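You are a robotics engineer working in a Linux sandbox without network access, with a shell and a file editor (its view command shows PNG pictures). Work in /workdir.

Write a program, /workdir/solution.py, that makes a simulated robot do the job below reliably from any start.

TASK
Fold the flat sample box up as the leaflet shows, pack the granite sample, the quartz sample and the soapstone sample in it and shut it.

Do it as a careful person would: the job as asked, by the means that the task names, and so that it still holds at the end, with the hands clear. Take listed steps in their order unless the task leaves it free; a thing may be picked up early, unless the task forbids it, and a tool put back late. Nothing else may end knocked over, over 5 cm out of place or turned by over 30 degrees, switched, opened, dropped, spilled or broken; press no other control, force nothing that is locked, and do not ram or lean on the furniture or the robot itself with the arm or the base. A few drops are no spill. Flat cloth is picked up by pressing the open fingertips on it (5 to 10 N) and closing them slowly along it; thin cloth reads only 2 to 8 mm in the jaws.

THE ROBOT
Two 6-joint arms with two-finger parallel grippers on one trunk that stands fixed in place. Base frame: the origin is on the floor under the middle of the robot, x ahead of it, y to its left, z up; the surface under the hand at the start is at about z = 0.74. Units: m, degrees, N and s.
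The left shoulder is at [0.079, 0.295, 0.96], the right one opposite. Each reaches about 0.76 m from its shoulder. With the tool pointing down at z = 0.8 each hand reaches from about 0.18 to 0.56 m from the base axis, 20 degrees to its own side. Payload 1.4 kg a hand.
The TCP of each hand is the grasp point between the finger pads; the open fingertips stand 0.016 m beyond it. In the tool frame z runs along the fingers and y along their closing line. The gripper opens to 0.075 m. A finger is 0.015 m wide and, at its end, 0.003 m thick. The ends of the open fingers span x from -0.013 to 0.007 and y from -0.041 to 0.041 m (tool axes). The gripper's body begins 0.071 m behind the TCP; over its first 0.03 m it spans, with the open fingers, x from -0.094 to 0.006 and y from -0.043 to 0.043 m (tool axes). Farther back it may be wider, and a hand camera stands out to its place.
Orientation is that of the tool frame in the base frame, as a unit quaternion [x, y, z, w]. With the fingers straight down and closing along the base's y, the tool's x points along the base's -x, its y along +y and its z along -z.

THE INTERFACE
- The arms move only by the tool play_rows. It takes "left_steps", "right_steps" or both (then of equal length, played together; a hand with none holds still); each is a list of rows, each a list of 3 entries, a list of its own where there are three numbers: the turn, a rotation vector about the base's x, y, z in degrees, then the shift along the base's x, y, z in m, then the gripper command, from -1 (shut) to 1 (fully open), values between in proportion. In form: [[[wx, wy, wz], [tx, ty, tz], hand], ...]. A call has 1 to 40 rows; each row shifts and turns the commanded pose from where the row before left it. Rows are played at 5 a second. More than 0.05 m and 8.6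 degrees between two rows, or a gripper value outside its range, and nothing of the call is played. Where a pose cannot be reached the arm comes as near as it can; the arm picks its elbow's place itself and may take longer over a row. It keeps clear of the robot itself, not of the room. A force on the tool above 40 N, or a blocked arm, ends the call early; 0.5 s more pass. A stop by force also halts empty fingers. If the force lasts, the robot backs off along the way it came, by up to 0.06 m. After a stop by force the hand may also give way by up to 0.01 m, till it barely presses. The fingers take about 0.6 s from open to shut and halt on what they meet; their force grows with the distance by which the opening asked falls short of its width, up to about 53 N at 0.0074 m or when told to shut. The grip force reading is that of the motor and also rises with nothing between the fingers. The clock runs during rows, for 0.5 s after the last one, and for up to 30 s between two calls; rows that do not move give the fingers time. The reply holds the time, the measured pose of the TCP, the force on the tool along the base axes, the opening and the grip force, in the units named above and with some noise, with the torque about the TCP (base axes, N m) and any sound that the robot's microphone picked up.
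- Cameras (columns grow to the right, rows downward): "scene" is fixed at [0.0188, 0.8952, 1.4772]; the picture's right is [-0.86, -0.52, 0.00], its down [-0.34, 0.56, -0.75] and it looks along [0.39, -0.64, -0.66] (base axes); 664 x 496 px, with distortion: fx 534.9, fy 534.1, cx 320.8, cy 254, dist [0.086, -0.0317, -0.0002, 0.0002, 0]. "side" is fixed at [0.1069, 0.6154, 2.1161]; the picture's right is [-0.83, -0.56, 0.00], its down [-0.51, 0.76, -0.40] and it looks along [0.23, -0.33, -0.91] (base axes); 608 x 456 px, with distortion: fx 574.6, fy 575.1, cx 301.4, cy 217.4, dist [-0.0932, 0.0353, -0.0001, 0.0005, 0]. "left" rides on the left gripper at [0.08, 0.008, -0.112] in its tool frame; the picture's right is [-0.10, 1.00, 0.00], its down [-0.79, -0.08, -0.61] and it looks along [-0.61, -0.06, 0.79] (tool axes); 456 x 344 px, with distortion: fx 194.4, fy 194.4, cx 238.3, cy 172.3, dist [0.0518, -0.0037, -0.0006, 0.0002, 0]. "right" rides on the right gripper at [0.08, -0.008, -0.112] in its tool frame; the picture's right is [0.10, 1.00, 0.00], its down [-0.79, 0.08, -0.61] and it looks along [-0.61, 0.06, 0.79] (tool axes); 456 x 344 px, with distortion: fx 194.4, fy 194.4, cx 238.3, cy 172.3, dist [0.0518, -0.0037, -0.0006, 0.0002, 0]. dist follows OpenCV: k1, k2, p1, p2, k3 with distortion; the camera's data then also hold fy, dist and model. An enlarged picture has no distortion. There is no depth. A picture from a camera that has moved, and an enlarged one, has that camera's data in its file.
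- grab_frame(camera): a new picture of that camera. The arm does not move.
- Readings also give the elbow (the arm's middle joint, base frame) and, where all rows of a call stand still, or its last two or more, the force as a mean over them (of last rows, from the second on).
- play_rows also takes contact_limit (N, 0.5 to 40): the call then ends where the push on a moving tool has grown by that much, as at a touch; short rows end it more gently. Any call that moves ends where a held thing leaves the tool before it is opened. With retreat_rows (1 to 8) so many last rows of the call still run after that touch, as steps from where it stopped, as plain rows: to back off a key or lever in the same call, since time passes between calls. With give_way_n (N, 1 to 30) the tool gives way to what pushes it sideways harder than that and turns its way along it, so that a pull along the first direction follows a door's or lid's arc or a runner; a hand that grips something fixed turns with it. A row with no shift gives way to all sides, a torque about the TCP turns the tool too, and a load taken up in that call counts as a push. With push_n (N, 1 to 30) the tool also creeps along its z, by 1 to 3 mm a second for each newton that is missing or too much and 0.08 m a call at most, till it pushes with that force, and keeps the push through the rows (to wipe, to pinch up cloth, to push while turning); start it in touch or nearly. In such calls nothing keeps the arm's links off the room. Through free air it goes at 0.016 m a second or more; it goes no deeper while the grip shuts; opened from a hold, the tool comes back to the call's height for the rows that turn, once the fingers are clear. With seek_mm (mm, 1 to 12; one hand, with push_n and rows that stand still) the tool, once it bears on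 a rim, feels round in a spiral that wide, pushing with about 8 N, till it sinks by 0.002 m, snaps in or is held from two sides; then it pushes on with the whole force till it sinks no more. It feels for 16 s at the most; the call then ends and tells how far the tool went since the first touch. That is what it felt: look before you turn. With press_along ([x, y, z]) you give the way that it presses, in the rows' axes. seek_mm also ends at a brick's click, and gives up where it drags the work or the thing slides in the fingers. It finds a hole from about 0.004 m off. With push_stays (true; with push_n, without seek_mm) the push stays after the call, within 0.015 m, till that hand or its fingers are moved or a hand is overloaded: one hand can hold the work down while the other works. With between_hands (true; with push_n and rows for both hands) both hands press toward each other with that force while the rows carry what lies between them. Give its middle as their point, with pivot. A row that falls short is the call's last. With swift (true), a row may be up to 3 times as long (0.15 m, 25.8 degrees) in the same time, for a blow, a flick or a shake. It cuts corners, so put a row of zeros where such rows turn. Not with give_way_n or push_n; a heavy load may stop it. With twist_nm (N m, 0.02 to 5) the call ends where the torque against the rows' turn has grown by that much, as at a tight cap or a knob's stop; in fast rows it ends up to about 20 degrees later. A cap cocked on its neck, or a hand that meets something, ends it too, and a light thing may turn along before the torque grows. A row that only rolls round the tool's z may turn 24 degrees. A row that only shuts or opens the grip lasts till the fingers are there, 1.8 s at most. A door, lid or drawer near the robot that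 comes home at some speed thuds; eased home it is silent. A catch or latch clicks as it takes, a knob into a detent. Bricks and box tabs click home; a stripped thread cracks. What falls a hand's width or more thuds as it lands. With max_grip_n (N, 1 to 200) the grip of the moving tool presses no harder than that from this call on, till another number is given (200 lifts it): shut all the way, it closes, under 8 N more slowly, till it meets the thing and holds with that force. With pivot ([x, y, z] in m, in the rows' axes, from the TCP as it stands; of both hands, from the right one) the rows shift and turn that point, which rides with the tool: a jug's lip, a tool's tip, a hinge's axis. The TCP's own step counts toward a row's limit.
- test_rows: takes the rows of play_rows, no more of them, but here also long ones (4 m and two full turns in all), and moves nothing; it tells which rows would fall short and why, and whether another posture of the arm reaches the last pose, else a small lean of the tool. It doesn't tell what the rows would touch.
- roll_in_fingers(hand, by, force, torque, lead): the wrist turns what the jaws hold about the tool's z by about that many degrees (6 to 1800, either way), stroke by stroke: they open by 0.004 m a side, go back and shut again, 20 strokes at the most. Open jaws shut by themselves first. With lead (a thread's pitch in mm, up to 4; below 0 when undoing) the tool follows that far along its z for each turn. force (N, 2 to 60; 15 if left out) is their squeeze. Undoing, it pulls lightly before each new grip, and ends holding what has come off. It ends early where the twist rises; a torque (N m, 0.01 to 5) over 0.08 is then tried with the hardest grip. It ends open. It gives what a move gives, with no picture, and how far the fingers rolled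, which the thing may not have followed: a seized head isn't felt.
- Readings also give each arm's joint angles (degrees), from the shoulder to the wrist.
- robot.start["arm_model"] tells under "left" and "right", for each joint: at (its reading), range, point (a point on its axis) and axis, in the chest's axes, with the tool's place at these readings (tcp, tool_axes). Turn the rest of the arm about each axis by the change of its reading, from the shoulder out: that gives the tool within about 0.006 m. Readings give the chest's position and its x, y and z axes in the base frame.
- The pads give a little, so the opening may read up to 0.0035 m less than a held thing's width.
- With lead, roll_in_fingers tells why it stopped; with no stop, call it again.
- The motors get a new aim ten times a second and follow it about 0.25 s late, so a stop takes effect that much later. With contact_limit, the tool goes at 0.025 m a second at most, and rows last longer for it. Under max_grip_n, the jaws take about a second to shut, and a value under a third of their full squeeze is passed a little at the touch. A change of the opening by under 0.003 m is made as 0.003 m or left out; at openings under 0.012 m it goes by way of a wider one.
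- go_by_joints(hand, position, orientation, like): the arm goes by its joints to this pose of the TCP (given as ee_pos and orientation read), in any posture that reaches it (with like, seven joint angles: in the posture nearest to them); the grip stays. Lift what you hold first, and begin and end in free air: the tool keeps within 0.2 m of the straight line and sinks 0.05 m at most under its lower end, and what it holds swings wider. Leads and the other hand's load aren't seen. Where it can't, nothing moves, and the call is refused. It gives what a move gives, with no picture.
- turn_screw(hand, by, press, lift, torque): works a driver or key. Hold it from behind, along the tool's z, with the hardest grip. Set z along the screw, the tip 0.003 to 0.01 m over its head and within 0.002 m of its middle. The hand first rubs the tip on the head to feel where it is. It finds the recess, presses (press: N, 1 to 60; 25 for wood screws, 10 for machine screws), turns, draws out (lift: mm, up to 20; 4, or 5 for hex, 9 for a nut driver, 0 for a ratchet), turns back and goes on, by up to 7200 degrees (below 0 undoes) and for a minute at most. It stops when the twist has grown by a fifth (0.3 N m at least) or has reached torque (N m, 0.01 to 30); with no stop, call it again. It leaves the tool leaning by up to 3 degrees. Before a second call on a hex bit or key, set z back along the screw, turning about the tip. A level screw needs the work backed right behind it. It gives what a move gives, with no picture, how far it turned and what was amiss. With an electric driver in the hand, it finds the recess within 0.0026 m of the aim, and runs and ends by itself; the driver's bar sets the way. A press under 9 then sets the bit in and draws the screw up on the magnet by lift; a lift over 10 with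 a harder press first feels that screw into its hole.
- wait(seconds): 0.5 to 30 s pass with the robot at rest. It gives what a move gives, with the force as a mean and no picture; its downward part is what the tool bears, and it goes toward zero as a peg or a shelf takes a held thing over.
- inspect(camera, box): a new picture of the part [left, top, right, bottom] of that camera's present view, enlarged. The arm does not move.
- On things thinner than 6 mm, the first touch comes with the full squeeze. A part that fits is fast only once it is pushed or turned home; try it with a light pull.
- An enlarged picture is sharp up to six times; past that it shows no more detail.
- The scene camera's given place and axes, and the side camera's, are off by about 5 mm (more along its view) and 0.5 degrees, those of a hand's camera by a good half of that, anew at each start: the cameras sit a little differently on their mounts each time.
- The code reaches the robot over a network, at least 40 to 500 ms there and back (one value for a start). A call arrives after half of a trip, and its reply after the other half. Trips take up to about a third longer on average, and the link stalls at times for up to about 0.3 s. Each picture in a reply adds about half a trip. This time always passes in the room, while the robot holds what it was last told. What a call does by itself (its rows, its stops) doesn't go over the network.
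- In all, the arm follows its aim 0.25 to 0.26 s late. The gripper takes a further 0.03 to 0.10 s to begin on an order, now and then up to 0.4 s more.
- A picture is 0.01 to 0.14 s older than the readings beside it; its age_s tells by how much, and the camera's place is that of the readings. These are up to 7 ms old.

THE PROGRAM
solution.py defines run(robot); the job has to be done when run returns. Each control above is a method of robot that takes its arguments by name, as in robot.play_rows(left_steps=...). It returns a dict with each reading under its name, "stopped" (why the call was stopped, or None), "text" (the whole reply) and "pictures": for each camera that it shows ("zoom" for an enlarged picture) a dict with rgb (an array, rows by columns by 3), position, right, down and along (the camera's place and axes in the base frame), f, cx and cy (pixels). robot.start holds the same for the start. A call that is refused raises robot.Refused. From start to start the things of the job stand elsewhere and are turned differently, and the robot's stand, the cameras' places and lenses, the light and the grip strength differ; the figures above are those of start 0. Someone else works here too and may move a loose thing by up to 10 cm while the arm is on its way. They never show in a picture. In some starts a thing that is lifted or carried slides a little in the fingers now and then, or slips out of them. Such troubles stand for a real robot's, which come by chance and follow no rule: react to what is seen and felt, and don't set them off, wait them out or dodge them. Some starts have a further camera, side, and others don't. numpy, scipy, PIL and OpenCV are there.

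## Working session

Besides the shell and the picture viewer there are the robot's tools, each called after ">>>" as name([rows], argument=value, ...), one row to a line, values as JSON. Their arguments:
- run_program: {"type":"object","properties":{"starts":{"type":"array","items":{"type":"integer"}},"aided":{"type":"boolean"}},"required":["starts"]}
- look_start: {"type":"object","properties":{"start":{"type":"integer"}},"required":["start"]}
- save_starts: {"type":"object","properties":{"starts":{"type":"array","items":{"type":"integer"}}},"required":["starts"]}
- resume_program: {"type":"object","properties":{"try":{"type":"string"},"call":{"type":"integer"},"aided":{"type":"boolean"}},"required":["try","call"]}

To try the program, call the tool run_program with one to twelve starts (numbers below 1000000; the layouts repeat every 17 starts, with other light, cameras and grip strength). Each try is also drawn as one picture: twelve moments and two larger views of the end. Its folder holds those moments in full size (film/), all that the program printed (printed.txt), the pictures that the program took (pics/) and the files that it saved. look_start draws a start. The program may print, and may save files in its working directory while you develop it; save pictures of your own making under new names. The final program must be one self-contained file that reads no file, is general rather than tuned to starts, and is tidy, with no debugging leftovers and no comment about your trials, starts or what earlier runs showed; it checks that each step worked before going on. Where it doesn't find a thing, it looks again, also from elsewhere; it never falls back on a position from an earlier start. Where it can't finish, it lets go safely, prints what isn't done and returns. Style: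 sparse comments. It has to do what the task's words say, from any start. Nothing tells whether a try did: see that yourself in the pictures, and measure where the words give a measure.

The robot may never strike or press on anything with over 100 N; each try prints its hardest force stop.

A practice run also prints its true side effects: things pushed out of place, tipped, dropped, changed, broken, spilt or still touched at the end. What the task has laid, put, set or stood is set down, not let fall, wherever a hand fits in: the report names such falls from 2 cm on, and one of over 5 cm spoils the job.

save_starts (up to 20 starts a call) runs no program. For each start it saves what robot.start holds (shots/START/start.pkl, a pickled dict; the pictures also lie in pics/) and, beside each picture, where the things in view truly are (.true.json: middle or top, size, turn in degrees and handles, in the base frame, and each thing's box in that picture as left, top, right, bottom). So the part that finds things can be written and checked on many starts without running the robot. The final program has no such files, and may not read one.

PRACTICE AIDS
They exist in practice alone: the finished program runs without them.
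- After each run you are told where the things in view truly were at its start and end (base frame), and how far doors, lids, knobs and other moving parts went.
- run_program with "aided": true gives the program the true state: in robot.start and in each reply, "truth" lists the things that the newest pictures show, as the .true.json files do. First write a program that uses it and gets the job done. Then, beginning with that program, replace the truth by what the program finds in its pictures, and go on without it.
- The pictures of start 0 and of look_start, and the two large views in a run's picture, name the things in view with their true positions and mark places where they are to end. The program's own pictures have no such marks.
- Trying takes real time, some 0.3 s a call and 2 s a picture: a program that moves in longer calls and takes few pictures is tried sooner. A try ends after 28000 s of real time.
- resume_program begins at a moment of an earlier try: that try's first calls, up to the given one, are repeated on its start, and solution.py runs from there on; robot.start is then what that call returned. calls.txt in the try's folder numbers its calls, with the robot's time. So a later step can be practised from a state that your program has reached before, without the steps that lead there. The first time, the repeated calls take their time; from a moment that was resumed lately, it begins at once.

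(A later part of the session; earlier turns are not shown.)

```bash
cd /workdir; cat dev/fold.py dev/pack0.py dev/shut.py; cat dev/off.py dev/env2.py dev/env3.py; tail -40 solution.py
```

```text
CREASE=1.15
DEPTH={'left':.0428,'right':.0428,'left wing':.034,'right wing':.034,'flap':.034}
LENGTH={'left':.157,'right':.157,'left wing':.139,'right wing':.139,'flap':.175}
def corner(R,along):
    w=np.clip(R.T@along/.1,-1,1); return np.array([.007*w[0],.003*w[1],TIP])
def fold_ways(box,name,stance,angles,overlap=0.,rest=0.):
    along,roll,tilt,skew=stance; c,ax,out=box.hinge(name); L=DEPTH[name]; ways=[]
    R=rot(ax,-tilt)@rot(out,skew)@rot(Z,roll)@frame(-Z,np.cross(Z,out))
    for a in angles:
        Q=rot(ax,a); tip=c+ax*along+Q@(out*L-Z*THICK/2)-overlap*rot(ax,max(a,90-tilt))@out
        at=corner(R,rot(ax,max(a,60))@Z); tip[2]=max(tip[2],TABLE+(R@(at-corner(R,-Z)))[2])
        lever=L-overlap*np.clip((a+tilt-80)/15,0,1); aim=max(a,72)
        force=CREASE*LENGTH[name]*np.clip((a-rest)/(12+.6*rest),0,1)/lever/cos(aim-a)
        if rest==0: force=max(force,10*np.clip((24-a)/12,0,1))
        ways.append(Way(R,tip,at=at,gap=0,pushes=[(at,rot(ax,aim if a>8 or rest else 90-2.2*a)@Z*force)]))
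    return ways
def holds2(B,h,points,force):
    out=[]; base=B.hands[h].arm.points[0]
    for P,lean,az,roll in itertools.product(points,(12,25,38,50),(0,35,-35,70,-70),(0,90,-90,180)):
        d=rot(Z,az)@unit((P-base)*[1,1,0]); R=frame(d*sin(lean)-Z*cos(lean),np.cross(Z,d))@rot(Z,roll); at=corner(R,-Z)
        out.append((lean/300,Way(R,P,at=at,gap=0,pushes=[(at,-Z*force)]),(fmt(P,3),lean,az,roll)))
    return out
def stroke(B,h,ways,hold=None,every=2,tag=None,extra=None,most=3,gain=.5,**kw):
    H=B.hands[h]; extra=np.zeros(3) if extra is None else extra
    for i in range(0,len(ways),every):
        part=[Way(w.R,w.p,gap=w.gap,pushes=list(w.pushes)+[(Z*TIP,extra)]) for w in ways[i:i+every]]; paths={h:part}
        if hold: paths[OTHER[h]]=[Way(hold.R,hold.p,gap=hold.gap,pushes=hold.pushes+[(hold.pushes[0][0],-.5*sum(f for _,f in w.pushes)*[1,1,0])]) for w in part]
        ok=B.follow(paths,**kw); w=part[-1]
        here=B.here(h); box=B.world.box; miss=w.p+w.R@Z*TIP-here.p-here.R@Z*TIP; t=B.robot.T['flat sample box']
        if tag: log(tag,i,'miss',fmt(miss@box.R*1000),'gap %.1f sq %.0f'%(H.gap*1000,H.squeeze),'extra',fmt(extra@box.R),short({n:a for n,a in B.robot.angles().items() if n in WATCH}),fmt(np.array(t['centre'])*1000,0))
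        if not ok: log('not ok')
        p,R,P,A=H.arm.chain(H.q); J=np.cross(A,p+R@Z*TIP-P)
        extra=extra+gain*np.linalg.solve(J.T@(J/SERVO[:,None]),miss); extra*=min(1,most/max(norm(extra),1e-9))
    return extra
def fold_plan(B,name):
    box=B.world.box; top=(-9,); A=(0,90,165); bs=[box.folded({name:a}) for a in A]; parent=NAMES[PARENT[PANEL[name]]]
    c=OUTLINE[PANEL[parent]].mean(0); spots=[box.on(parent,*(c+d),THICK/2) for d in grid((-.055,0,.055),(-.05,0,.05))]
    for h in SIDE:
        O=[(abs(s[2]-10)/100+abs(s[3])/100+abs(s[0])*3,h,fold_ways(box,name,s,A[:1])+fold_ways(box,name,s,A[1:],.012),s) for s in itertools.product((0,.03,-.03),(90,-90,0),(10,22,2),(0,12,-12,24,-24))]
        _,ways,s=best(B,O,bs); w=B.rate(h,ways,bs)
        if w<0: continue
        other=swept(B,h,ways); hold=brace(B,OTHER[h],holds2(B,OTHER[h],spots,26),other,[box])
        if hold is None: continue
        w=min(w,B.rate(OTHER[h],[hold],[box],other))-[o[0] for o in O if o[3]==s][0]
        if w>top[0]: top=(w,h,s,hold)
    log('fold plan',name,top[:3]); return top[1:]
def away(B,h):
    rise(B,h,.06); B.travel(h,PARK[h])
def fold(B,name,goal=160,wait=2):
    global WATCH; WATCH=(name,'lid','back'); W=B.world; h,s,hold=fold_plan(B,name); press(B,OTHER[h],hold); out=W.box.hinge(name)[2]
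    if W.box.angle[name]<22:
        w=fold_ways(W.box,name,s,[0])[0]; B.travel(h,w.moved(Z*.05+out*.008)); W.disturb(.004,1); look0(B,[h]); w=fold_ways(W.box,name,s,[0])[0]; at=w.pushes[0][0]
        B.settle(h,w.moved(Z*.005+out*.007),.001)
        down=[Way(w.R,w.p+out*d,gap=0,pushes=[(at,-Z*a-out*b)]) for d,a,b in((.007,1,0),(.007,4,0),(.007,4,0),(.003,4,3),(0,4,7),(0,3,10),(0,1,10))]
        stroke(B,h,down,hold,7,'down',gain=0,pace=.008)
        stroke(B,h,fold_ways(W.box,name,s,[3,6,9,12,16,20,25,30,36,42,50,58,66,74]),hold,2,'lift',gain=0,pace=.008); state(B,h,'lifted')
        stroke(B,h,fold_ways(W.box,name,s,[60,45,35],0,35)+[fold_ways(W.box,name,s,[30],0,35)[0].moved(out*.008)],hold,9,'back',gain=0); B.hands[h].trim*=0
        B.picture('scene',W.box.rim()); sync(B,[name]); checkpoint(B,'lifted')
    rest=W.box.angle[name]; w=fold_ways(W.box,name,s,[rest],.012,rest)[0]; B.settle(h,w.moved(out*.006),.0015)
    stroke(B,h,fold_ways(W.box,name,s,np.linspace(rest,goal,19)[1:],.012,rest),hold,2,'over',pace=.008); state(B,h,'over'); B.call('wait',seconds=wait)
    ways=fold_ways(W.box,name,s,np.linspace(goal,80,6)[1:],.012,95); stroke(B,h,ways,hold,9,'back',gain=0); B.hands[h].trim*=0; away(B,h)
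    B.follow({OTHER[h]:[hold.moved(0*Z)]}); away(B,OTHER[h]); W.disturb(); W.expect(name,90,8); look0(B,['scene','side']); checkpoint(B,name)
def stone_way(c,yaw,k,tilt,gap,push=0):
    y=k*np.array([cos(yaw),sin(yaw),0]); R=rot(y,tilt)@frame(-Z,y)
    return Way(R,c-Z*.006,at=corner(R,-Z)*[1,0,1],gap=gap,pushes=[(0*Z,-Z*push)])
def carry(B,h,c0,y0,c1,yaws,tag):
    W=B.world; O=[]
    for k,tilt,y1 in itertools.product((1,-1),(0,15,-15,28,-28),yaws):
        m=min(W.joints(h,w.p+Z*dz,w.R)[1] for w in(stone_way(c0,y0,k,tilt,0),stone_way(c1,y1,k,tilt,0)) for dz in(0,.07)); O.append((min(m,12)-abs(tilt)/6,k,tilt,y1))
    m,k,tilt,y1=max(O); log(tag,h,'margin %.1f'%m,k,tilt,y1)
    if m<0: return None
    w=stone_way(c0,y0,k,tilt,.064); B.travel(h,w.moved(Z*.07)); look0(B,[h,'scene']); B.settle(h,w.moved(Z*.025),.0015); B.glide(h,w); B.jaws(h,0); H=B.hands[h]; log('gap',H.gap,H.squeeze)
    a=stone_way(c0+Z*.07,y0,k,tilt,0,-2.3); B.glide(h,a); b=stone_way(c1+Z*.07,y1,k,tilt,0,-2.3); q0,q1=[W.joints(h,w.p,w.R)[0] for w in(a,b)]
    B.play({h:[(H.command(q0+(q1-q0)*t,a.pushes),0) for t in np.linspace(0,1,int(abs(q1-q0).max()/.08)+2)[1:]]},pace=.03); look0(B,[h,'scene'])
    B.settle(h,stone_way(c1+Z*.03,y1,k,tilt,0,-2.3),.0015); B.glide(h,stone_way(c1,y1,k,tilt,0,-2.3),pace=.01); B.follow({h:[stone_way(c1,y1,k,tilt,0,3)]}); state(B,h,'down',pic=False)
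    B.jaws(h,.049); B.follow({h:[stone_way(c1,y1,k,tilt,.049)]}); rise(B,h,.07); return y1
def pack0(B):
    r=B.robot
    for n,u in(('granite',0),('quartz',.054),('soapstone',-.054)):
        t=r.T[n+' sample']; c,y=np.array(t['centre']),t['yaw']; box=B.world.box; goal=box.at(u,.008,.013); ys=(box.yaw,box.yaw+180)
        if carry(B,'left',c,y,goal,ys,n) is None:
            B.travel('left',PARK['left']); mid=box.at(.02,.235,.013); y=carry(B,'right',c,y,mid,range(0,360,30),n); B.travel('right',PARK['right'])
            log(r.T[n+' sample']['centre'],mid); carry(B,'left',mid,y,goal,ys,n)
        B.picture('left'); t=r.T[n+' sample']; log(n,fmt((np.array(t['centre'])-box.p)@box.R*1000),t['yaw'],t['tilt'])
SWEEP=[(296,5,48,0,0),(283,5,48,-1,-2),(280,5,48,-3,-1),(280,6,48,-3,1),(276,32,48,-2.5,1.2),(250,52,52,-1.2,.5),(215,85,57,-1.2,.5),(163,120,60,-1.2,0),(113,112,60,-2,-.5),(80,86,60,-3,-1),(53,80,60,-3.5,-1.5),(20,79,60,-3,-2),(-10,79,60,-2,-1.5)]
def sweep_ways(box,stance,keys):
    u,az,k=stance; d=rot(Z,az)@-box.v; out=[]
    for v,z,t,fv,fz in keys:
        R=frame(d*sin(t)-Z*cos(t),np.cross(Z,d))@rot(Z,90*k); f=box.R@[0,fv,fz]; at=corner(R,np.cross(box.u,box.R@[0,v-81.5,z-30])*.003)*[0,1,1]
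        out.append(Way(R,box.at(u,v/1000,z/1000),at=at,gap=0,pushes=[(at,f)]))
    return out
def horn_way(box,lean,N,f=0,up=0):
    R=rot(box.u,lean)@frame(-Z,np.cross(-Z,box.v)); at=np.array([-.007,0,TIP])
    return Way(R,box.at(0,-.0805,.0468+up),at=at,gap=.04,pushes=[(at,-Z*N-box.v*f),(np.array([.007,0,0]),box.v*f)])
def shut1(B):
    global WATCH; WATCH=('back','lid','flap','left wing','right wing'); W=B.world; box=W.box
    O=[(abs(s[1])/100+abs(s[0]-.03)*3,'right',sweep_ways(box,s,[SWEEP[1],SWEEP[7],SWEEP[-1]]),s) for s in itertools.product((0,.03,.05),(0,-15,-25),(1,-1))]
    _,_,s=best(B,O,[box,box.folded({'back':40,'lid':22}),box.folded({'back':90,'lid':70})])
    log('horn',[B.rate('left',[horn_way(box,l,0)],[box.folded({'back':90,'lid':70})]) for l in(0,20,42)])
    B.travel('right',sweep_ways(box,s,SWEEP[:1])[0].moved(Z*.05+box.v*.02)); B.travel('left',horn_way(box,42,0,up=.04)); W.disturb(.003,1); look0(B,['left','right']); box=W.box
    B.settle('left',horn_way(box,42,0,up=.005)); B.follow({'left':[horn_way(box,42,n) for n in(3,8,15)]},pace=.01); state(B,'left','horn')
    B.settle('right',sweep_ways(box,s,SWEEP[:1])[0].moved(Z*.003),.002)
    e=track(B,'right',sweep_ways(box,s,keyed(SWEEP[:5],(1,1,1,3))),6,'lift',gain=0,pace=.01); state(B,'right','lifted')
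    e=track(B,'right',sweep_ways(box,s,keyed(SWEEP[4:10],(3,3,4,4,4))),3,'up',most=2,gain=.4,pace=.012); state(B,'right','up'); checkpoint(B,'up %s %s'%(s,e))
    e=track(B,'right',sweep_ways(box,s,keyed(SWEEP[9:],(3,3,3))),1,'over',extra=e,most=3,gain=.4,pace=.012); B.picture('scene',W.box.folded({'back':90,'lid':70}).rim()); checkpoint(B,'over %s %s'%(s,e))
def swing_ways(box,s,angles,gap,pull=1.):
    u,sk,k=s; out=[]
    for a in angles:
        b=box.folded({'back':a*.93,'lid':a*.07,'flap':np.interp(a,(0,40,100),(64,60,42))}); w=pinch_way(b,'flap',(u,.306),(sin(sk),-cos(sk)),k,gap)
        r=unit(w.p-box.at(u,.0815)); w.pushes=[(0*Z,(np.cross(box.u,r)*1.3*min(1,a/12)+r*min(1,a/12))*pull)]; out.append(w)
    return out
def raise_lid(B):
    global WATCH; WATCH=('back','lid','flap','left wing','right wing'); W=B.world; box=W.box; A=(0,50,98); h='left'
    O=[(abs(s[1])/100+abs(s[0])*3,h,swing_ways(box,s,A,.003),s) for s in itertools.product((0,.03,-.03),(0,15,-15,30,-30),(1,-1))]
    _,_,s=best(B,O,[box.folded({'back':a}) for a in A])
    w=swing_ways(box,s,[0],.035)[0]; B.travel(h,w.moved(-w.R[:,2]*.04)); W.disturb(.003,1); look0(B,[h]); box=W.box
    B.settle(h,swing_ways(box,s,[0],.035)[0],.002); B.jaws(h,0,max_grip_n=30); state(B,h,'pinched',pic=False)
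    track(B,h,swing_ways(box,s,np.linspace(4,100,25),0),5,'swing',most=1.5,gain=.3,pace=.015); state(B,h,'up'); B.call('wait',seconds=2)
    B.follow({h:swing_ways(box,s,np.linspace(95,52,10),0,.3)}); B.jaws(h,.04,max_grip_n=200); w=B.here(h); B.glide(h,w.moved(-w.R[:,2]*.045)); state(B,h,'let go')
    W.disturb(.004,1); W.expect('back',48,6); W.expect('lid',3,3); B.travel('left',horn_way(box,42,0,up=.04)); look0(B,['scene','side','left']); checkpoint(B,'raised')
SWEEP2=[(185,85,60,0,0),(150,85,60,-.3,.2),(115,84,60,-1.6,0),(84,82,60,-3,0),(53,80,60,-4,-1.5),(20,79,60,-3,-2),(-10,79,60,-2,-1.5)]
def shut2(B):
    global WATCH; WATCH=('back','lid','flap','left wing','right wing'); W=B.world; box=W.box
    O=[(abs(s[1])/100+abs(s[0]-.02)*3,'right',sweep_ways(box,s,[SWEEP2[0],SWEEP2[3],SWEEP2[-1]]),s) for s in itertools.product((0,.02,.04),(0,-15,-25),(1,-1))]
    _,_,s=best(B,O,[box,box.folded({'back':90,'lid':0}),box.folded({'back':90,'lid':70})])
    B.settle('left',horn_way(box,42,0,up=.005)); B.follow({'left':[horn_way(box,42,n) for n in(3,8,18)]},pace=.01)
    w=sweep_ways(box,s,SWEEP2[:1])[0]; B.travel('right',w.moved(box.v*.07)); B.glide('right',w); look0(B,['right','left']); box=W.box
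    e=track(B,'right',sweep_ways(box,s,keyed(SWEEP2,(3,3,3,3,3,3))),2,'over',most=3,gain=.4,pace=.012); B.picture('scene',W.box.folded({'back':90,'lid':70}).rim()); state(B,'left','horn',pic=False); checkpoint(B,'over %s %s'%(s,e))
def tuck(B,s,e):
    W=B.world; box=W.box; R=lambda z,fz,t=60: sweep_ways(box,s,[(-15,z,t,-2,fz)])[0]
    for l,f,z,fz in((32,2,78,-3),(22,3.5,76,-4),(12,5,74,-5),(5,5,72,-6)):
        B.follow({'left':[horn_way(box,l+5,18,f),horn_way(box,l,18,f)],'right':[R(z,fz)]*2}); state(B,'right','lean %d'%l,pic=l==5)
    for fz in np.arange(-7,-20,-1.5):
        B.follow({'right':[R(60,fz)]},pace=.01); state(B,'right','down %d'%fz,pic=False)
        w=B.here('right')
        if (w.p+w.R@Z*TIP)[2]<TABLE+.066: break
    B.picture('scene',box.folded({'back':90,'lid':80}).rim()); checkpoint(B,'in')
    B.follow({'right':[R(56,-5)]},pace=.01); state(B,'right','eased',pic=False)
    B.follow({'left':[horn_way(box,l,n,f) for l,n,f in((12,14,2),(22,10,0),(30,5,0),(35,0,0))]}); state(B,'left','leant',pic=False); w=B.here('left'); B.glide('left',w.moved(Z*.02-box.v*.04)); state(B,'left','horn off')
    for z,fz in((50,-6),(46.5,-10),(46.5,-15)):
        B.follow({'right':[R(z,fz,58)]},pace=.01); state(B,'right','down %d'%z,pic=False)
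    B.call('wait',seconds=3); B.hands['right'].trim*=0; B.follow({'right':[R(46.5,0,58)]}); rise(B,'right',.06); 
    for i in range(2): B.picture('scene',box.folded({'back':90,'lid':80}).rim()); state(B,'right','free',pic=False); B.call('wait',seconds=20)
    checkpoint(B,'shut')
exec(open('/workdir/dev/env2.py').read())
for f in('wrap','tools','fold','crease'): exec(open('/workdir/dev/%s.py'%f).read())
log=lambda *a: None
class Fake:
    def __init__(s,i): s.start=start(i); s.Refused=Exception
class NoRoom:
    def distance(s,P): return np.full(len(P),1.)
B=Planner(Fake(5)); B.room=NoRoom(); W=B.world
def mk(x,y,yaw,ang={}):
    s=np.zeros(5+len(NAMES)); s[:3]=x,y,TABLE; s[5]=np.radians(yaw); return Box(s).folded(ang)
TRAY={n:90 for n in NAMES if 'ear' in n or n in('left','right','front','top','inner')}
import os,glob,pickle,json; os.chdir('/tmp')
exec(''.join(open(f).read() for f in sorted(glob.glob('/workdir/src/*.py'))))
np.set_printoptions(precision=4,suppress=True,linewidth=200)
def fmt(v,n=1): return '['+' '.join('%.*f'%(n,x) for x in np.ravel(v))+']'
def start(i): return pickle.load(open('/workdir/shots/%d/start.pkl'%i,'rb'))
def truth(i):
    T={}
    for c in('scene','side','left','right'):
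        f='/workdir/shots/%d/pics/000_%s.true.json'%(i,c)
        if os.path.exists(f):
            for t in json.load(open(f))['things']: T[t['name']]=t
    return T
def overlay(view,box,scale=2):
    im=cv2.resize(view.rgb,None,fx=scale,fy=scale,interpolation=cv2.INTER_CUBIC); E=Edges(view,box)
    m=cv2.resize(view.blind,None,fx=scale,fy=scale,interpolation=cv2.INTER_NEAREST)>0; im[m,2]=np.minimum(im[m,2].astype(int)+60,255)
    for uv,h,fr in zip(E.uv,E.half,E.free):
        a,b=[tuple((((uv+s*h*.6+.5)*scale-.5)*16).astype(int).tolist()) for s in(-1,1)]; cv2.line(im,a,b,(255,0,0) if fr else (0,255,0),1,cv2.LINE_AA,4)
    return im
def sheet(ims,n=3,w=530,name='/tmp/a.png'):
    h=w*3//4; ims=[cv2.resize(i,(w,h),interpolation=cv2.INTER_AREA) for i in ims]; ims+=[ims[0]*0]*(-len(ims)%n)
    cv2.imwrite(name,np.vstack([np.hstack(ims[i:i+n]) for i in range(0,len(ims),n)])[...,::-1])
exec(open('/workdir/dev/env2.py').read())
exec(open('/workdir/dev/wrap.py').read())
log=print
def load(path):
    u=_U(open(path,'rb')); u.robot=None; return u.load()
def surveys(): return {int(f.split('start')[-1].split('/')[0]):f for f in sorted(glob.glob('/workdir/runs/*/survey.pkl'))}
            if top>=goal-7: break
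    B.follow({h:[way(-2.3,OPEN,0)]}); H.trim*=0; rise(B,h)
def front_ways(box,sk,k,states):
    out=[];bs=[]
    for f,b,t,m,F in states:
        bx=box.folded({'front':f,'top':b/2,'inner':b/2}); R=rot(box.u,t)@rot(box.v,sk)@frame(-Z,k*box.v)
        p=bx.on('inner',0,-.161,-.002); apex=bx.on('front',0,-.1253,-.0015); n=bx.Rs[PANEL['inner']][:,2]
        g=np.clip(((p-apex)@box.v+m)/cos(t),0,OPEN)
        out.append(Way(R,p,at=fingertip(k,g),gap=g,pushes=[(fingertip(k,g),n*F)])); bs.append(bx)
    return out,bs
def keyed(keys,steps):
    keys=np.array(keys,float); return [a+(b-a)*t for a,b,n in zip(keys,keys[1:],steps) for t in np.linspace(0,1,n+1)[1:]]

def plane_ways(box,sk,k,side,keys):
    out=[]
    for v,z,t,g,fv,fz,av in keys:
        R=rot(box.u,t)@rot(box.v,sk)@frame(-Z,k*box.v); at=fingertip(side*k,g/1000)
        out.append(Way(R,box.at(0,v/1000,z/1000),at=at,gap=g/1000,pushes=[(at,box.R@[0,fv,fz]),(fingertip(-side*k,g/1000),box.v*av)]))
    return out
def arc(angles,t,g,F): return [(-81.5-37*cos(a)-1.5*sin(a),1.5+37*sin(a)-1.5*cos(a),t,g,F(a)*sin(a),F(a)*cos(a),0) for a in angles]
def over(b,r,t,m):
    H2=np.array([-81.5+6*sin(b/2),45.3+6*cos(b/2)]); d=np.array([sin(b),cos(b)]); n=np.array([cos(b),-sin(b)]); p=H2+r*d-1.5*n
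    g=max(0,(p[0]+83+m)/cos(t)); F=5*(.25*b-4)/(r+3)*n+2*d*(b<100); zA=p[1]-g*sin(t)
    av=max(0,(230-(F[0]*p[1]-F[1]*(p[0]+81.5)))/max(zA,30))*(m<4)
    return (*p,t,g,*F,av)
LIFT=[(-179,.6,12,55,0,-6,0),(-173,.6,12,55,6,-6,0),(-173,1,12,55,5,0,0),(-172,8,14,55,5,.6,0),(-169,20,18,55,4.8,.6,0),(-160,38,22,55,4.5,.3,0),(-146,55,24,55,4,.3,0),(-131,66,24,55,3.5,.5,0)]
UNDER=[(-180,8,32,0,0,0,0),(-150,8,32,0,1,0,0),(-122,9,32,0,3,0,0)]
PUSH=arc(np.arange(20,91,10),32,0,lambda a:1.5+4.2*a/90)
ROUND=[PUSH[-1],(-83,45,32,0,5,1,0),(-80,52,32,8,4.5,0,0),over(45,8,32,10),over(68,16,32,10),over(90,22,30,10),over(105,27,23,3),over(125,30,13,0),over(150,32,5,0),over(170,33,2,-1)]
def run(robot):
    robot=Proxy(robot); B=Body(robot); W=B.world; V=[]
    for h in SIDE: W.fit_mount(B.view(h,robot.start['pictures'][h]),B.hands[h].gap)
    V+=[B.view(c,p) for c,p in robot.start['pictures'].items()]
    NEAR,FAR=(0,95,75),(10,85,65)
    for h,a,pitch in (('right',5,NEAR),('left',30,NEAR),('left',25,FAR),('left',-5,FAR),('left',-30,FAR),('left',-25,NEAR),('left',-60,NEAR),('right',25,FAR),('right',50,NEAR),('right',-10,NEAR)):
        H=B.hands[h]; q0=H.posture; q1=np.radians([a,*pitch,90,0])
        B.play({h:[(H.command(q0+(q1-q0)*t),None) for t in np.linspace(0,1,int(abs(q1-q0).max()/.08)+2)[1:]]},pace=.045,turn=8)
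        if a!=-10: V+=[B.picture(h)]
    V+=[B.picture(c,grid((.2,.8),(-.4,.7),[TABLE])) for c in B.fixed]
    dump((B,V,robot.T),'survey.pkl')
```

```bash
cd /workdir; ls runs | tr '\n' ' '; echo; ls runs/044*; ls runs/056* ; ls pics dev; cat dev/sheet.py
```

```text
002_start1 003_start12 004_start12 005_start12 006_start12 007_start12 008_start12 009_start12 010_start12 011_start12 012_start12 013_start12 014_start12 015_start12 016_start12 017_start12 018_start12 019_start10 019_start12 019_start5 020_start5 021_start5 022_start5 023_start5 024_start5 025_start5 026_start5 027_start5 028_start5 029_start5 030_start5 031_start5 032_start5 033_start5 034_start5 035_start5 036_start5 037_start5 038_start5 039_start5 040_start5 041_start5 042_start5 043_start5 044_start5 045_start5 046_start5 047_start5 048_start5 049_start5 050_start5 051_start5 052_start5 053_start5 054_start5 055_start5 056_start5 057_start0 057_start1 057_start11 057_start12 057_start4 057_start9 058_start0 058_start1 058_start11 058_start12 058_start14 058_start15 058_start4 058_start9 
calls.txt
ck_328.pkl
film
film.png
log.txt
pics
printed.txt
solution.py
calls.txt
ck_752.pkl
ck_766.pkl
film
film.png
log.txt
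pics
printed.txt
solution.py
dev:
cal.pkl
crease.py
curl.py
env.py
env2.py
env3.py
fold.py
front.py
front2.py
lib0.py
lib1.py
lib2.py
lib3.py
lib4.py
off.py
pack0.py
sheet.py
shut.py
study.py
study2.py
tools.py
wrap.py

pics:
import sys,glob
from PIL import Image,ImageDraw
run=sorted(glob.glob('/workdir/runs/*'))[-1] if sys.argv[1]=='last' else glob.glob('/workdir/runs/'+sys.argv[1]+'*')[0]
pat=sys.argv[2] if len(sys.argv)>2 else 'pics/*zoom*.png'
fs=sorted(glob.glob(run+'/'+pat))
if len(sys.argv)>3: fs=eval('fs['+sys.argv[3]+']')
w=int(sys.argv[4]) if len(sys.argv)>4 else 500; h=w*3//4
n=min(len(fs),max(1,(1600 if w<600 else 1400)//w))
M=Image.new('RGB',(w*n,h*((len(fs)+n-1)//n)))
for i,f in enumerate(fs):
    im=Image.open(f).convert('RGB'); im.thumbnail((w,h)); ImageDraw.Draw(im).text((3,3),f.split('/')[-1],fill=(255,0,0)); M.paste(im,((i%n)*w,(i//n)*h))
M.save('/tmp/a.png'); print(run,len(fs))
```

View /workdir/start0/pics/000_scene.png

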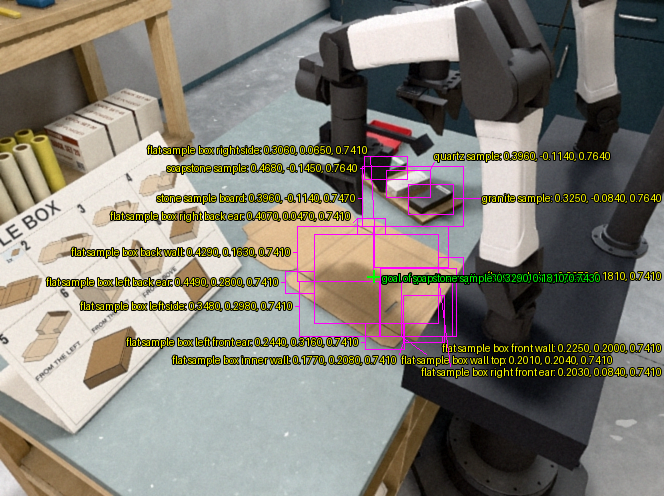

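```bash
cd /workdir; for r in 035 039 041 042 043 044 045 046 047 048 049; do echo "#### $r"; awk '/^def run\(robot\)/{p=1} p' runs/${r}*/solution.py | cut -c1-330; done
```

```text
#### 035
def run(robot):
    robot=Proxy(robot); B=restore(robot,'033',183); W=B.world; sync(B)
    t,w=front_plan(B,'right'); press(B,'left',w); erect(B,'right',t); checkpoint(B,'erect %s'%(t,))
    if robot.angles()['front']>5: roll(B,'right',t)
#### 039
def run(robot):
    robot=Proxy(robot); B=restore(robot,'035',202); W=B.world; sync(B); h='right'; t=(0,-1); box=W.box; f0=box.angle['front']
    K=ROLL(f0); w=roll_ways(box,*t,K[:1])[0]; B.settle(h,w.moved(-box.v*.012),.001); B.settle(h,w.moved(-box.v*.003),.001); e=None
    for i,n in enumerate((4,4,6,4,4,4,4,4,4,4,4)):
        e=track(B,h,roll_ways(box,*t,keyed(K[i:i+2],[n])),2,'%d/%d/%d'%K[i+1][:3],extra=e,most=3,gain=.5,pace=.008)
        if i in(4,6,7,8,9,10): state(B,h,'')
    B.jaws(h,0); state(B,h,'squeezed'); checkpoint(B,'rolled')
#### 041
def run(robot):
    robot=Proxy(robot); B=restore(robot,'039',241); W=B.world; h='right'; box=W.box; H=B.hands[h]; B.hands['left'].halt()
    def way(t,g,ask,z=15): 
        R=rot(box.u,t)@frame(-Z,-box.v); return Way(R,box.at(0,-.0835,z/1000),at=fingertip(1,g),gap=ask,pushes=[(fingertip(1,g),-Z*5)])
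    for t in (8,4,0,-3,6,0,-3):
        B.follow({h:[way(t,H.gap,0)]*2}); state(B,h,'tilt %d'%t)
    checkpoint(B,'rolled')
#### 042
def run(robot):
    robot=Proxy(robot); B=restore(robot,'039',241); W=B.world; h='right'; box=W.box; H=B.hands[h]; B.hands['left'].halt()
    def way(t,g,ask,z=15,F=0): 
        R=rot(box.u,t)@frame(-Z,-box.v); return Way(R,box.at(0,-.0835,z/1000),at=fingertip(1,g),gap=ask,pushes=[(fingertip(1,g),-Z*F)])
    B.follow({h:[way(8,H.gap,0,F=4)]*2}); state(B,h,'tilt')
    for i in range(3):
        B.follow({h:[way(5,H.gap+.003,H.gap+.005)]*2}); state(B,h,'open',pic=False)
        B.settle(h,way(1,H.gap-.003,H.asked,7),.001); state(B,h,'low')
        B.follow({h:[way(1,.011,0,7)]*2}); B.jaws(h,0,rows=5); state(B,h,'shut')
        B.follow({h:[way(5,.010,0,7,3)]*3});  state(B,h,'tilt')
    checkpoint(B,'rolled')
#### 043
def run(robot):
    robot=Proxy(robot); B=restore(robot,'042',276); W=B.world; h='right'; box=W.box; H=B.hands[h]
    def way(t,g,ask,z=15,F=0): 
        R=rot(box.u,t)@frame(-Z,-box.v); return Way(R,box.at(0,-.0835,z/1000),at=fingertip(1,g),gap=ask,pushes=[(fingertip(1,g),-Z*F)])
    B.follow({h:[way(1,.009,0,10,8)]*2}); state(B,h,'level')
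    for g in (35,25,18,12):
        B.jaws(h,0,rows=10,max_grip_n=g); state(B,h,'grip %d'%g)
    B.jaws(h,0,rows=10,max_grip_n=22)
    for F in (15,25):
        B.follow({h:[way(1,.009,0,10,F)]*3}); state(B,h,'press %d'%F)
    B.follow({h:[way(1,.009,0,10,0)]*2}); B.jaws(h,.03,rows=4,max_grip_n=200); state(B,h,'open'); B.picture('right')
    checkpoint(B,'rolled')
#### 044
def run(robot):
    robot=Proxy(robot); B=restore(robot,'043',295); W=B.world; h='right'; box=W.box; H=B.hands[h]; sync(B)
    B.hands['left'].halt(); rise(B,'left',.08); B.travel('left',PARK['left']); rise(B,h,.07); W.disturb(); look0(B,[h,'scene']); box=W.box
    def way(z,F=0,v=-.0785): 
        R=rot(box.u,6)@frame(-Z,-box.v); return Way(R,box.at(0,v,z/1000),at=TIP*Z,gap=0,pushes=[(TIP*Z,-Z*F)])
    B.settle(h,way(62)); look0(B,[h]); box=W.box; B.settle(h,way(55))
    for z,F in ((52,0),(49,0),(47,2),(47,5),(47,10),(47,16),(47,24),(47,32)):
        B.follow({h:[way(z,F)]*2}); state(B,h,'press %d %d'%(z,F))
    log(B.call('wait',seconds=.5)['text'][:1500])
    B.follow({h:[way(47,0),way(70)]}); state(B,h,'off')
    checkpoint(B,'rolled')
#### 045
def run(robot):
    robot=Proxy(robot); B=restore(robot,'042',276); W=B.world; h='right'; box=W.box; H=B.hands[h]
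    def way(t,g,ask,z=15,F=0): 
        R=rot(box.u,t)@frame(-Z,-box.v); return Way(R,box.at(0,-.0835,z/1000),at=fingertip(1,g),gap=ask,pushes=[(fingertip(1,g),-Z*F)])
    B.follow({h:[way(1,.009,0,10,8)]*2}); state(B,h,'level')
    for g in (14,11,9):
        B.jaws(h,0,rows=10,max_grip_n=g); state(B,h,'grip %d'%g)
    B.follow({h:[way(1,.009,0,10,0)]*2}); B.jaws(h,.014,rows=4,max_grip_n=200); state(B,h,'open')
    B.settle(h,way(1,.010,.014,12)); B.jaws(h,0,rows=5); state(B,h,'shut'); B.follow({h:[way(1,.009,0,12,12)]*2}); state(B,h,'down'); B.follow({h:[way(1,.009,0,12,0)]*2}); B.jaws(h,.03,rows=4); state(B,h,'open')
    r=B.call('play_rows',right_steps=[[[0,0,0],[0,0,0],0.]]); log(r['text'][-700:])
#### 046
def run(robot):
    robot=Proxy(robot); B=restore(robot,'039',241); W=B.world; h='right'; box=W.box; H=B.hands[h]; B.hands['left'].halt()
    def way(t,g,ask,z=15,F=0): 
        R=rot(box.u,t)@frame(-Z,-box.v); return Way(R,box.at(0,-.0835,z/1000),at=fingertip(1,g),gap=ask,pushes=[(fingertip(1,g),-Z*F)])
    for i in range(2):
        B.follow({h:[way(2,H.gap+.002,H.gap+.003,10)]*2},max_grip_n=200); state(B,h,'open',pic=False)
        B.follow({h:[way(1,H.gap-.002,H.asked,3)]*2}); state(B,h,'low')
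        B.follow({h:[way(1,.011,0,5)]*2}); B.jaws(h,0,rows=5); state(B,h,'shut')
        B.follow({h:[way(1,.009,0,5,4)]*2}); B.jaws(h,0,rows=10,max_grip_n=11); state(B,h,'soft')
    B.follow({h:[way(1,.009,0,5,0)]*2}); B.jaws(h,.03,rows=4,max_grip_n=200); state(B,h,'open')
    checkpoint(B,'rolled')
#### 047
def run(robot):
    robot=Proxy(robot); B=restore(robot,'046',262); W=B.world; h='right'; box=W.box; H=B.hands[h]; sync(B)
    B.hands['left'].halt(); rise(B,'left',.08); B.travel('left',PARK['left']); rise(B,h,.07); W.disturb(); look0(B,[h,'scene']); box=W.box
    def way(z,F=0,v=-.0755): 
        R=rot(Z,-70)@rot(box.u,0)@frame(-Z,-box.v); R=rot(box.u,6)@R; return Way(R,box.at(0,v,z/1000),at=TIP*Z,gap=0,pushes=[(TIP*Z,-Z*F)])
    B.settle(h,way(62)); look0(B,[h]); box=W.box; B.settle(h,way(55))
    for z,F in ((49,0),(47,2),(47,5),(47,10),(47,16),(47,24),(47,32),(47,37)):
        B.follow({h:[way(z,F)]*2}); state(B,h,'press %d %d'%(z,F))
    B.follow({h:[way(47,0),way(70)]}); state(B,h,'off')
    checkpoint(B,'rolled')
#### 048
def run(robot):
    robot=Proxy(robot); B=restore(robot,'044',328); W=B.world; h='right'; box=W.box; H=B.hands[h]; sync(B)
    def way(z,F=0,v=-.0755): 
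        R=rot(box.u,6)@frame(-Z,-box.v); return Way(R,box.at(0,v,z/1000),at=TIP*Z,gap=0,pushes=[(TIP*Z,-Z*F)])
    for v in (-.076,-.073):
        B.settle(h,way(54,0,v))
        for z,F in ((47,2),(47,10),(47,24),(47,36)):
            B.follow({h:[way(z,F,v)]*2}); state(B,h,'press %d %d'%(z,F),pic=F>20)
        B.picture(h)
        B.follow({h:[way(47,0,v),way(70,0,v)]}); state(B,h,'off')
#### 049
def run(robot):
    robot=Proxy(robot); B=restore(robot,'048',354) if glob.glob('/workdir/runs/048*/ck_354.pkl') else restore(robot,'044',328); robot.n=354; W=B.world; sync(B)
    for H in B.hands.values(): H.read(robot.r.start); H.halt()
    away(B,'right'); drag(B,np.array([.36,.24]),-90); drag(B,np.array([.34,.34]),-135); drag(B,np.array([.39,.37]),-175); away(B,'left'); checkpoint(B,'Q')
    fold(B,'left wing')
```

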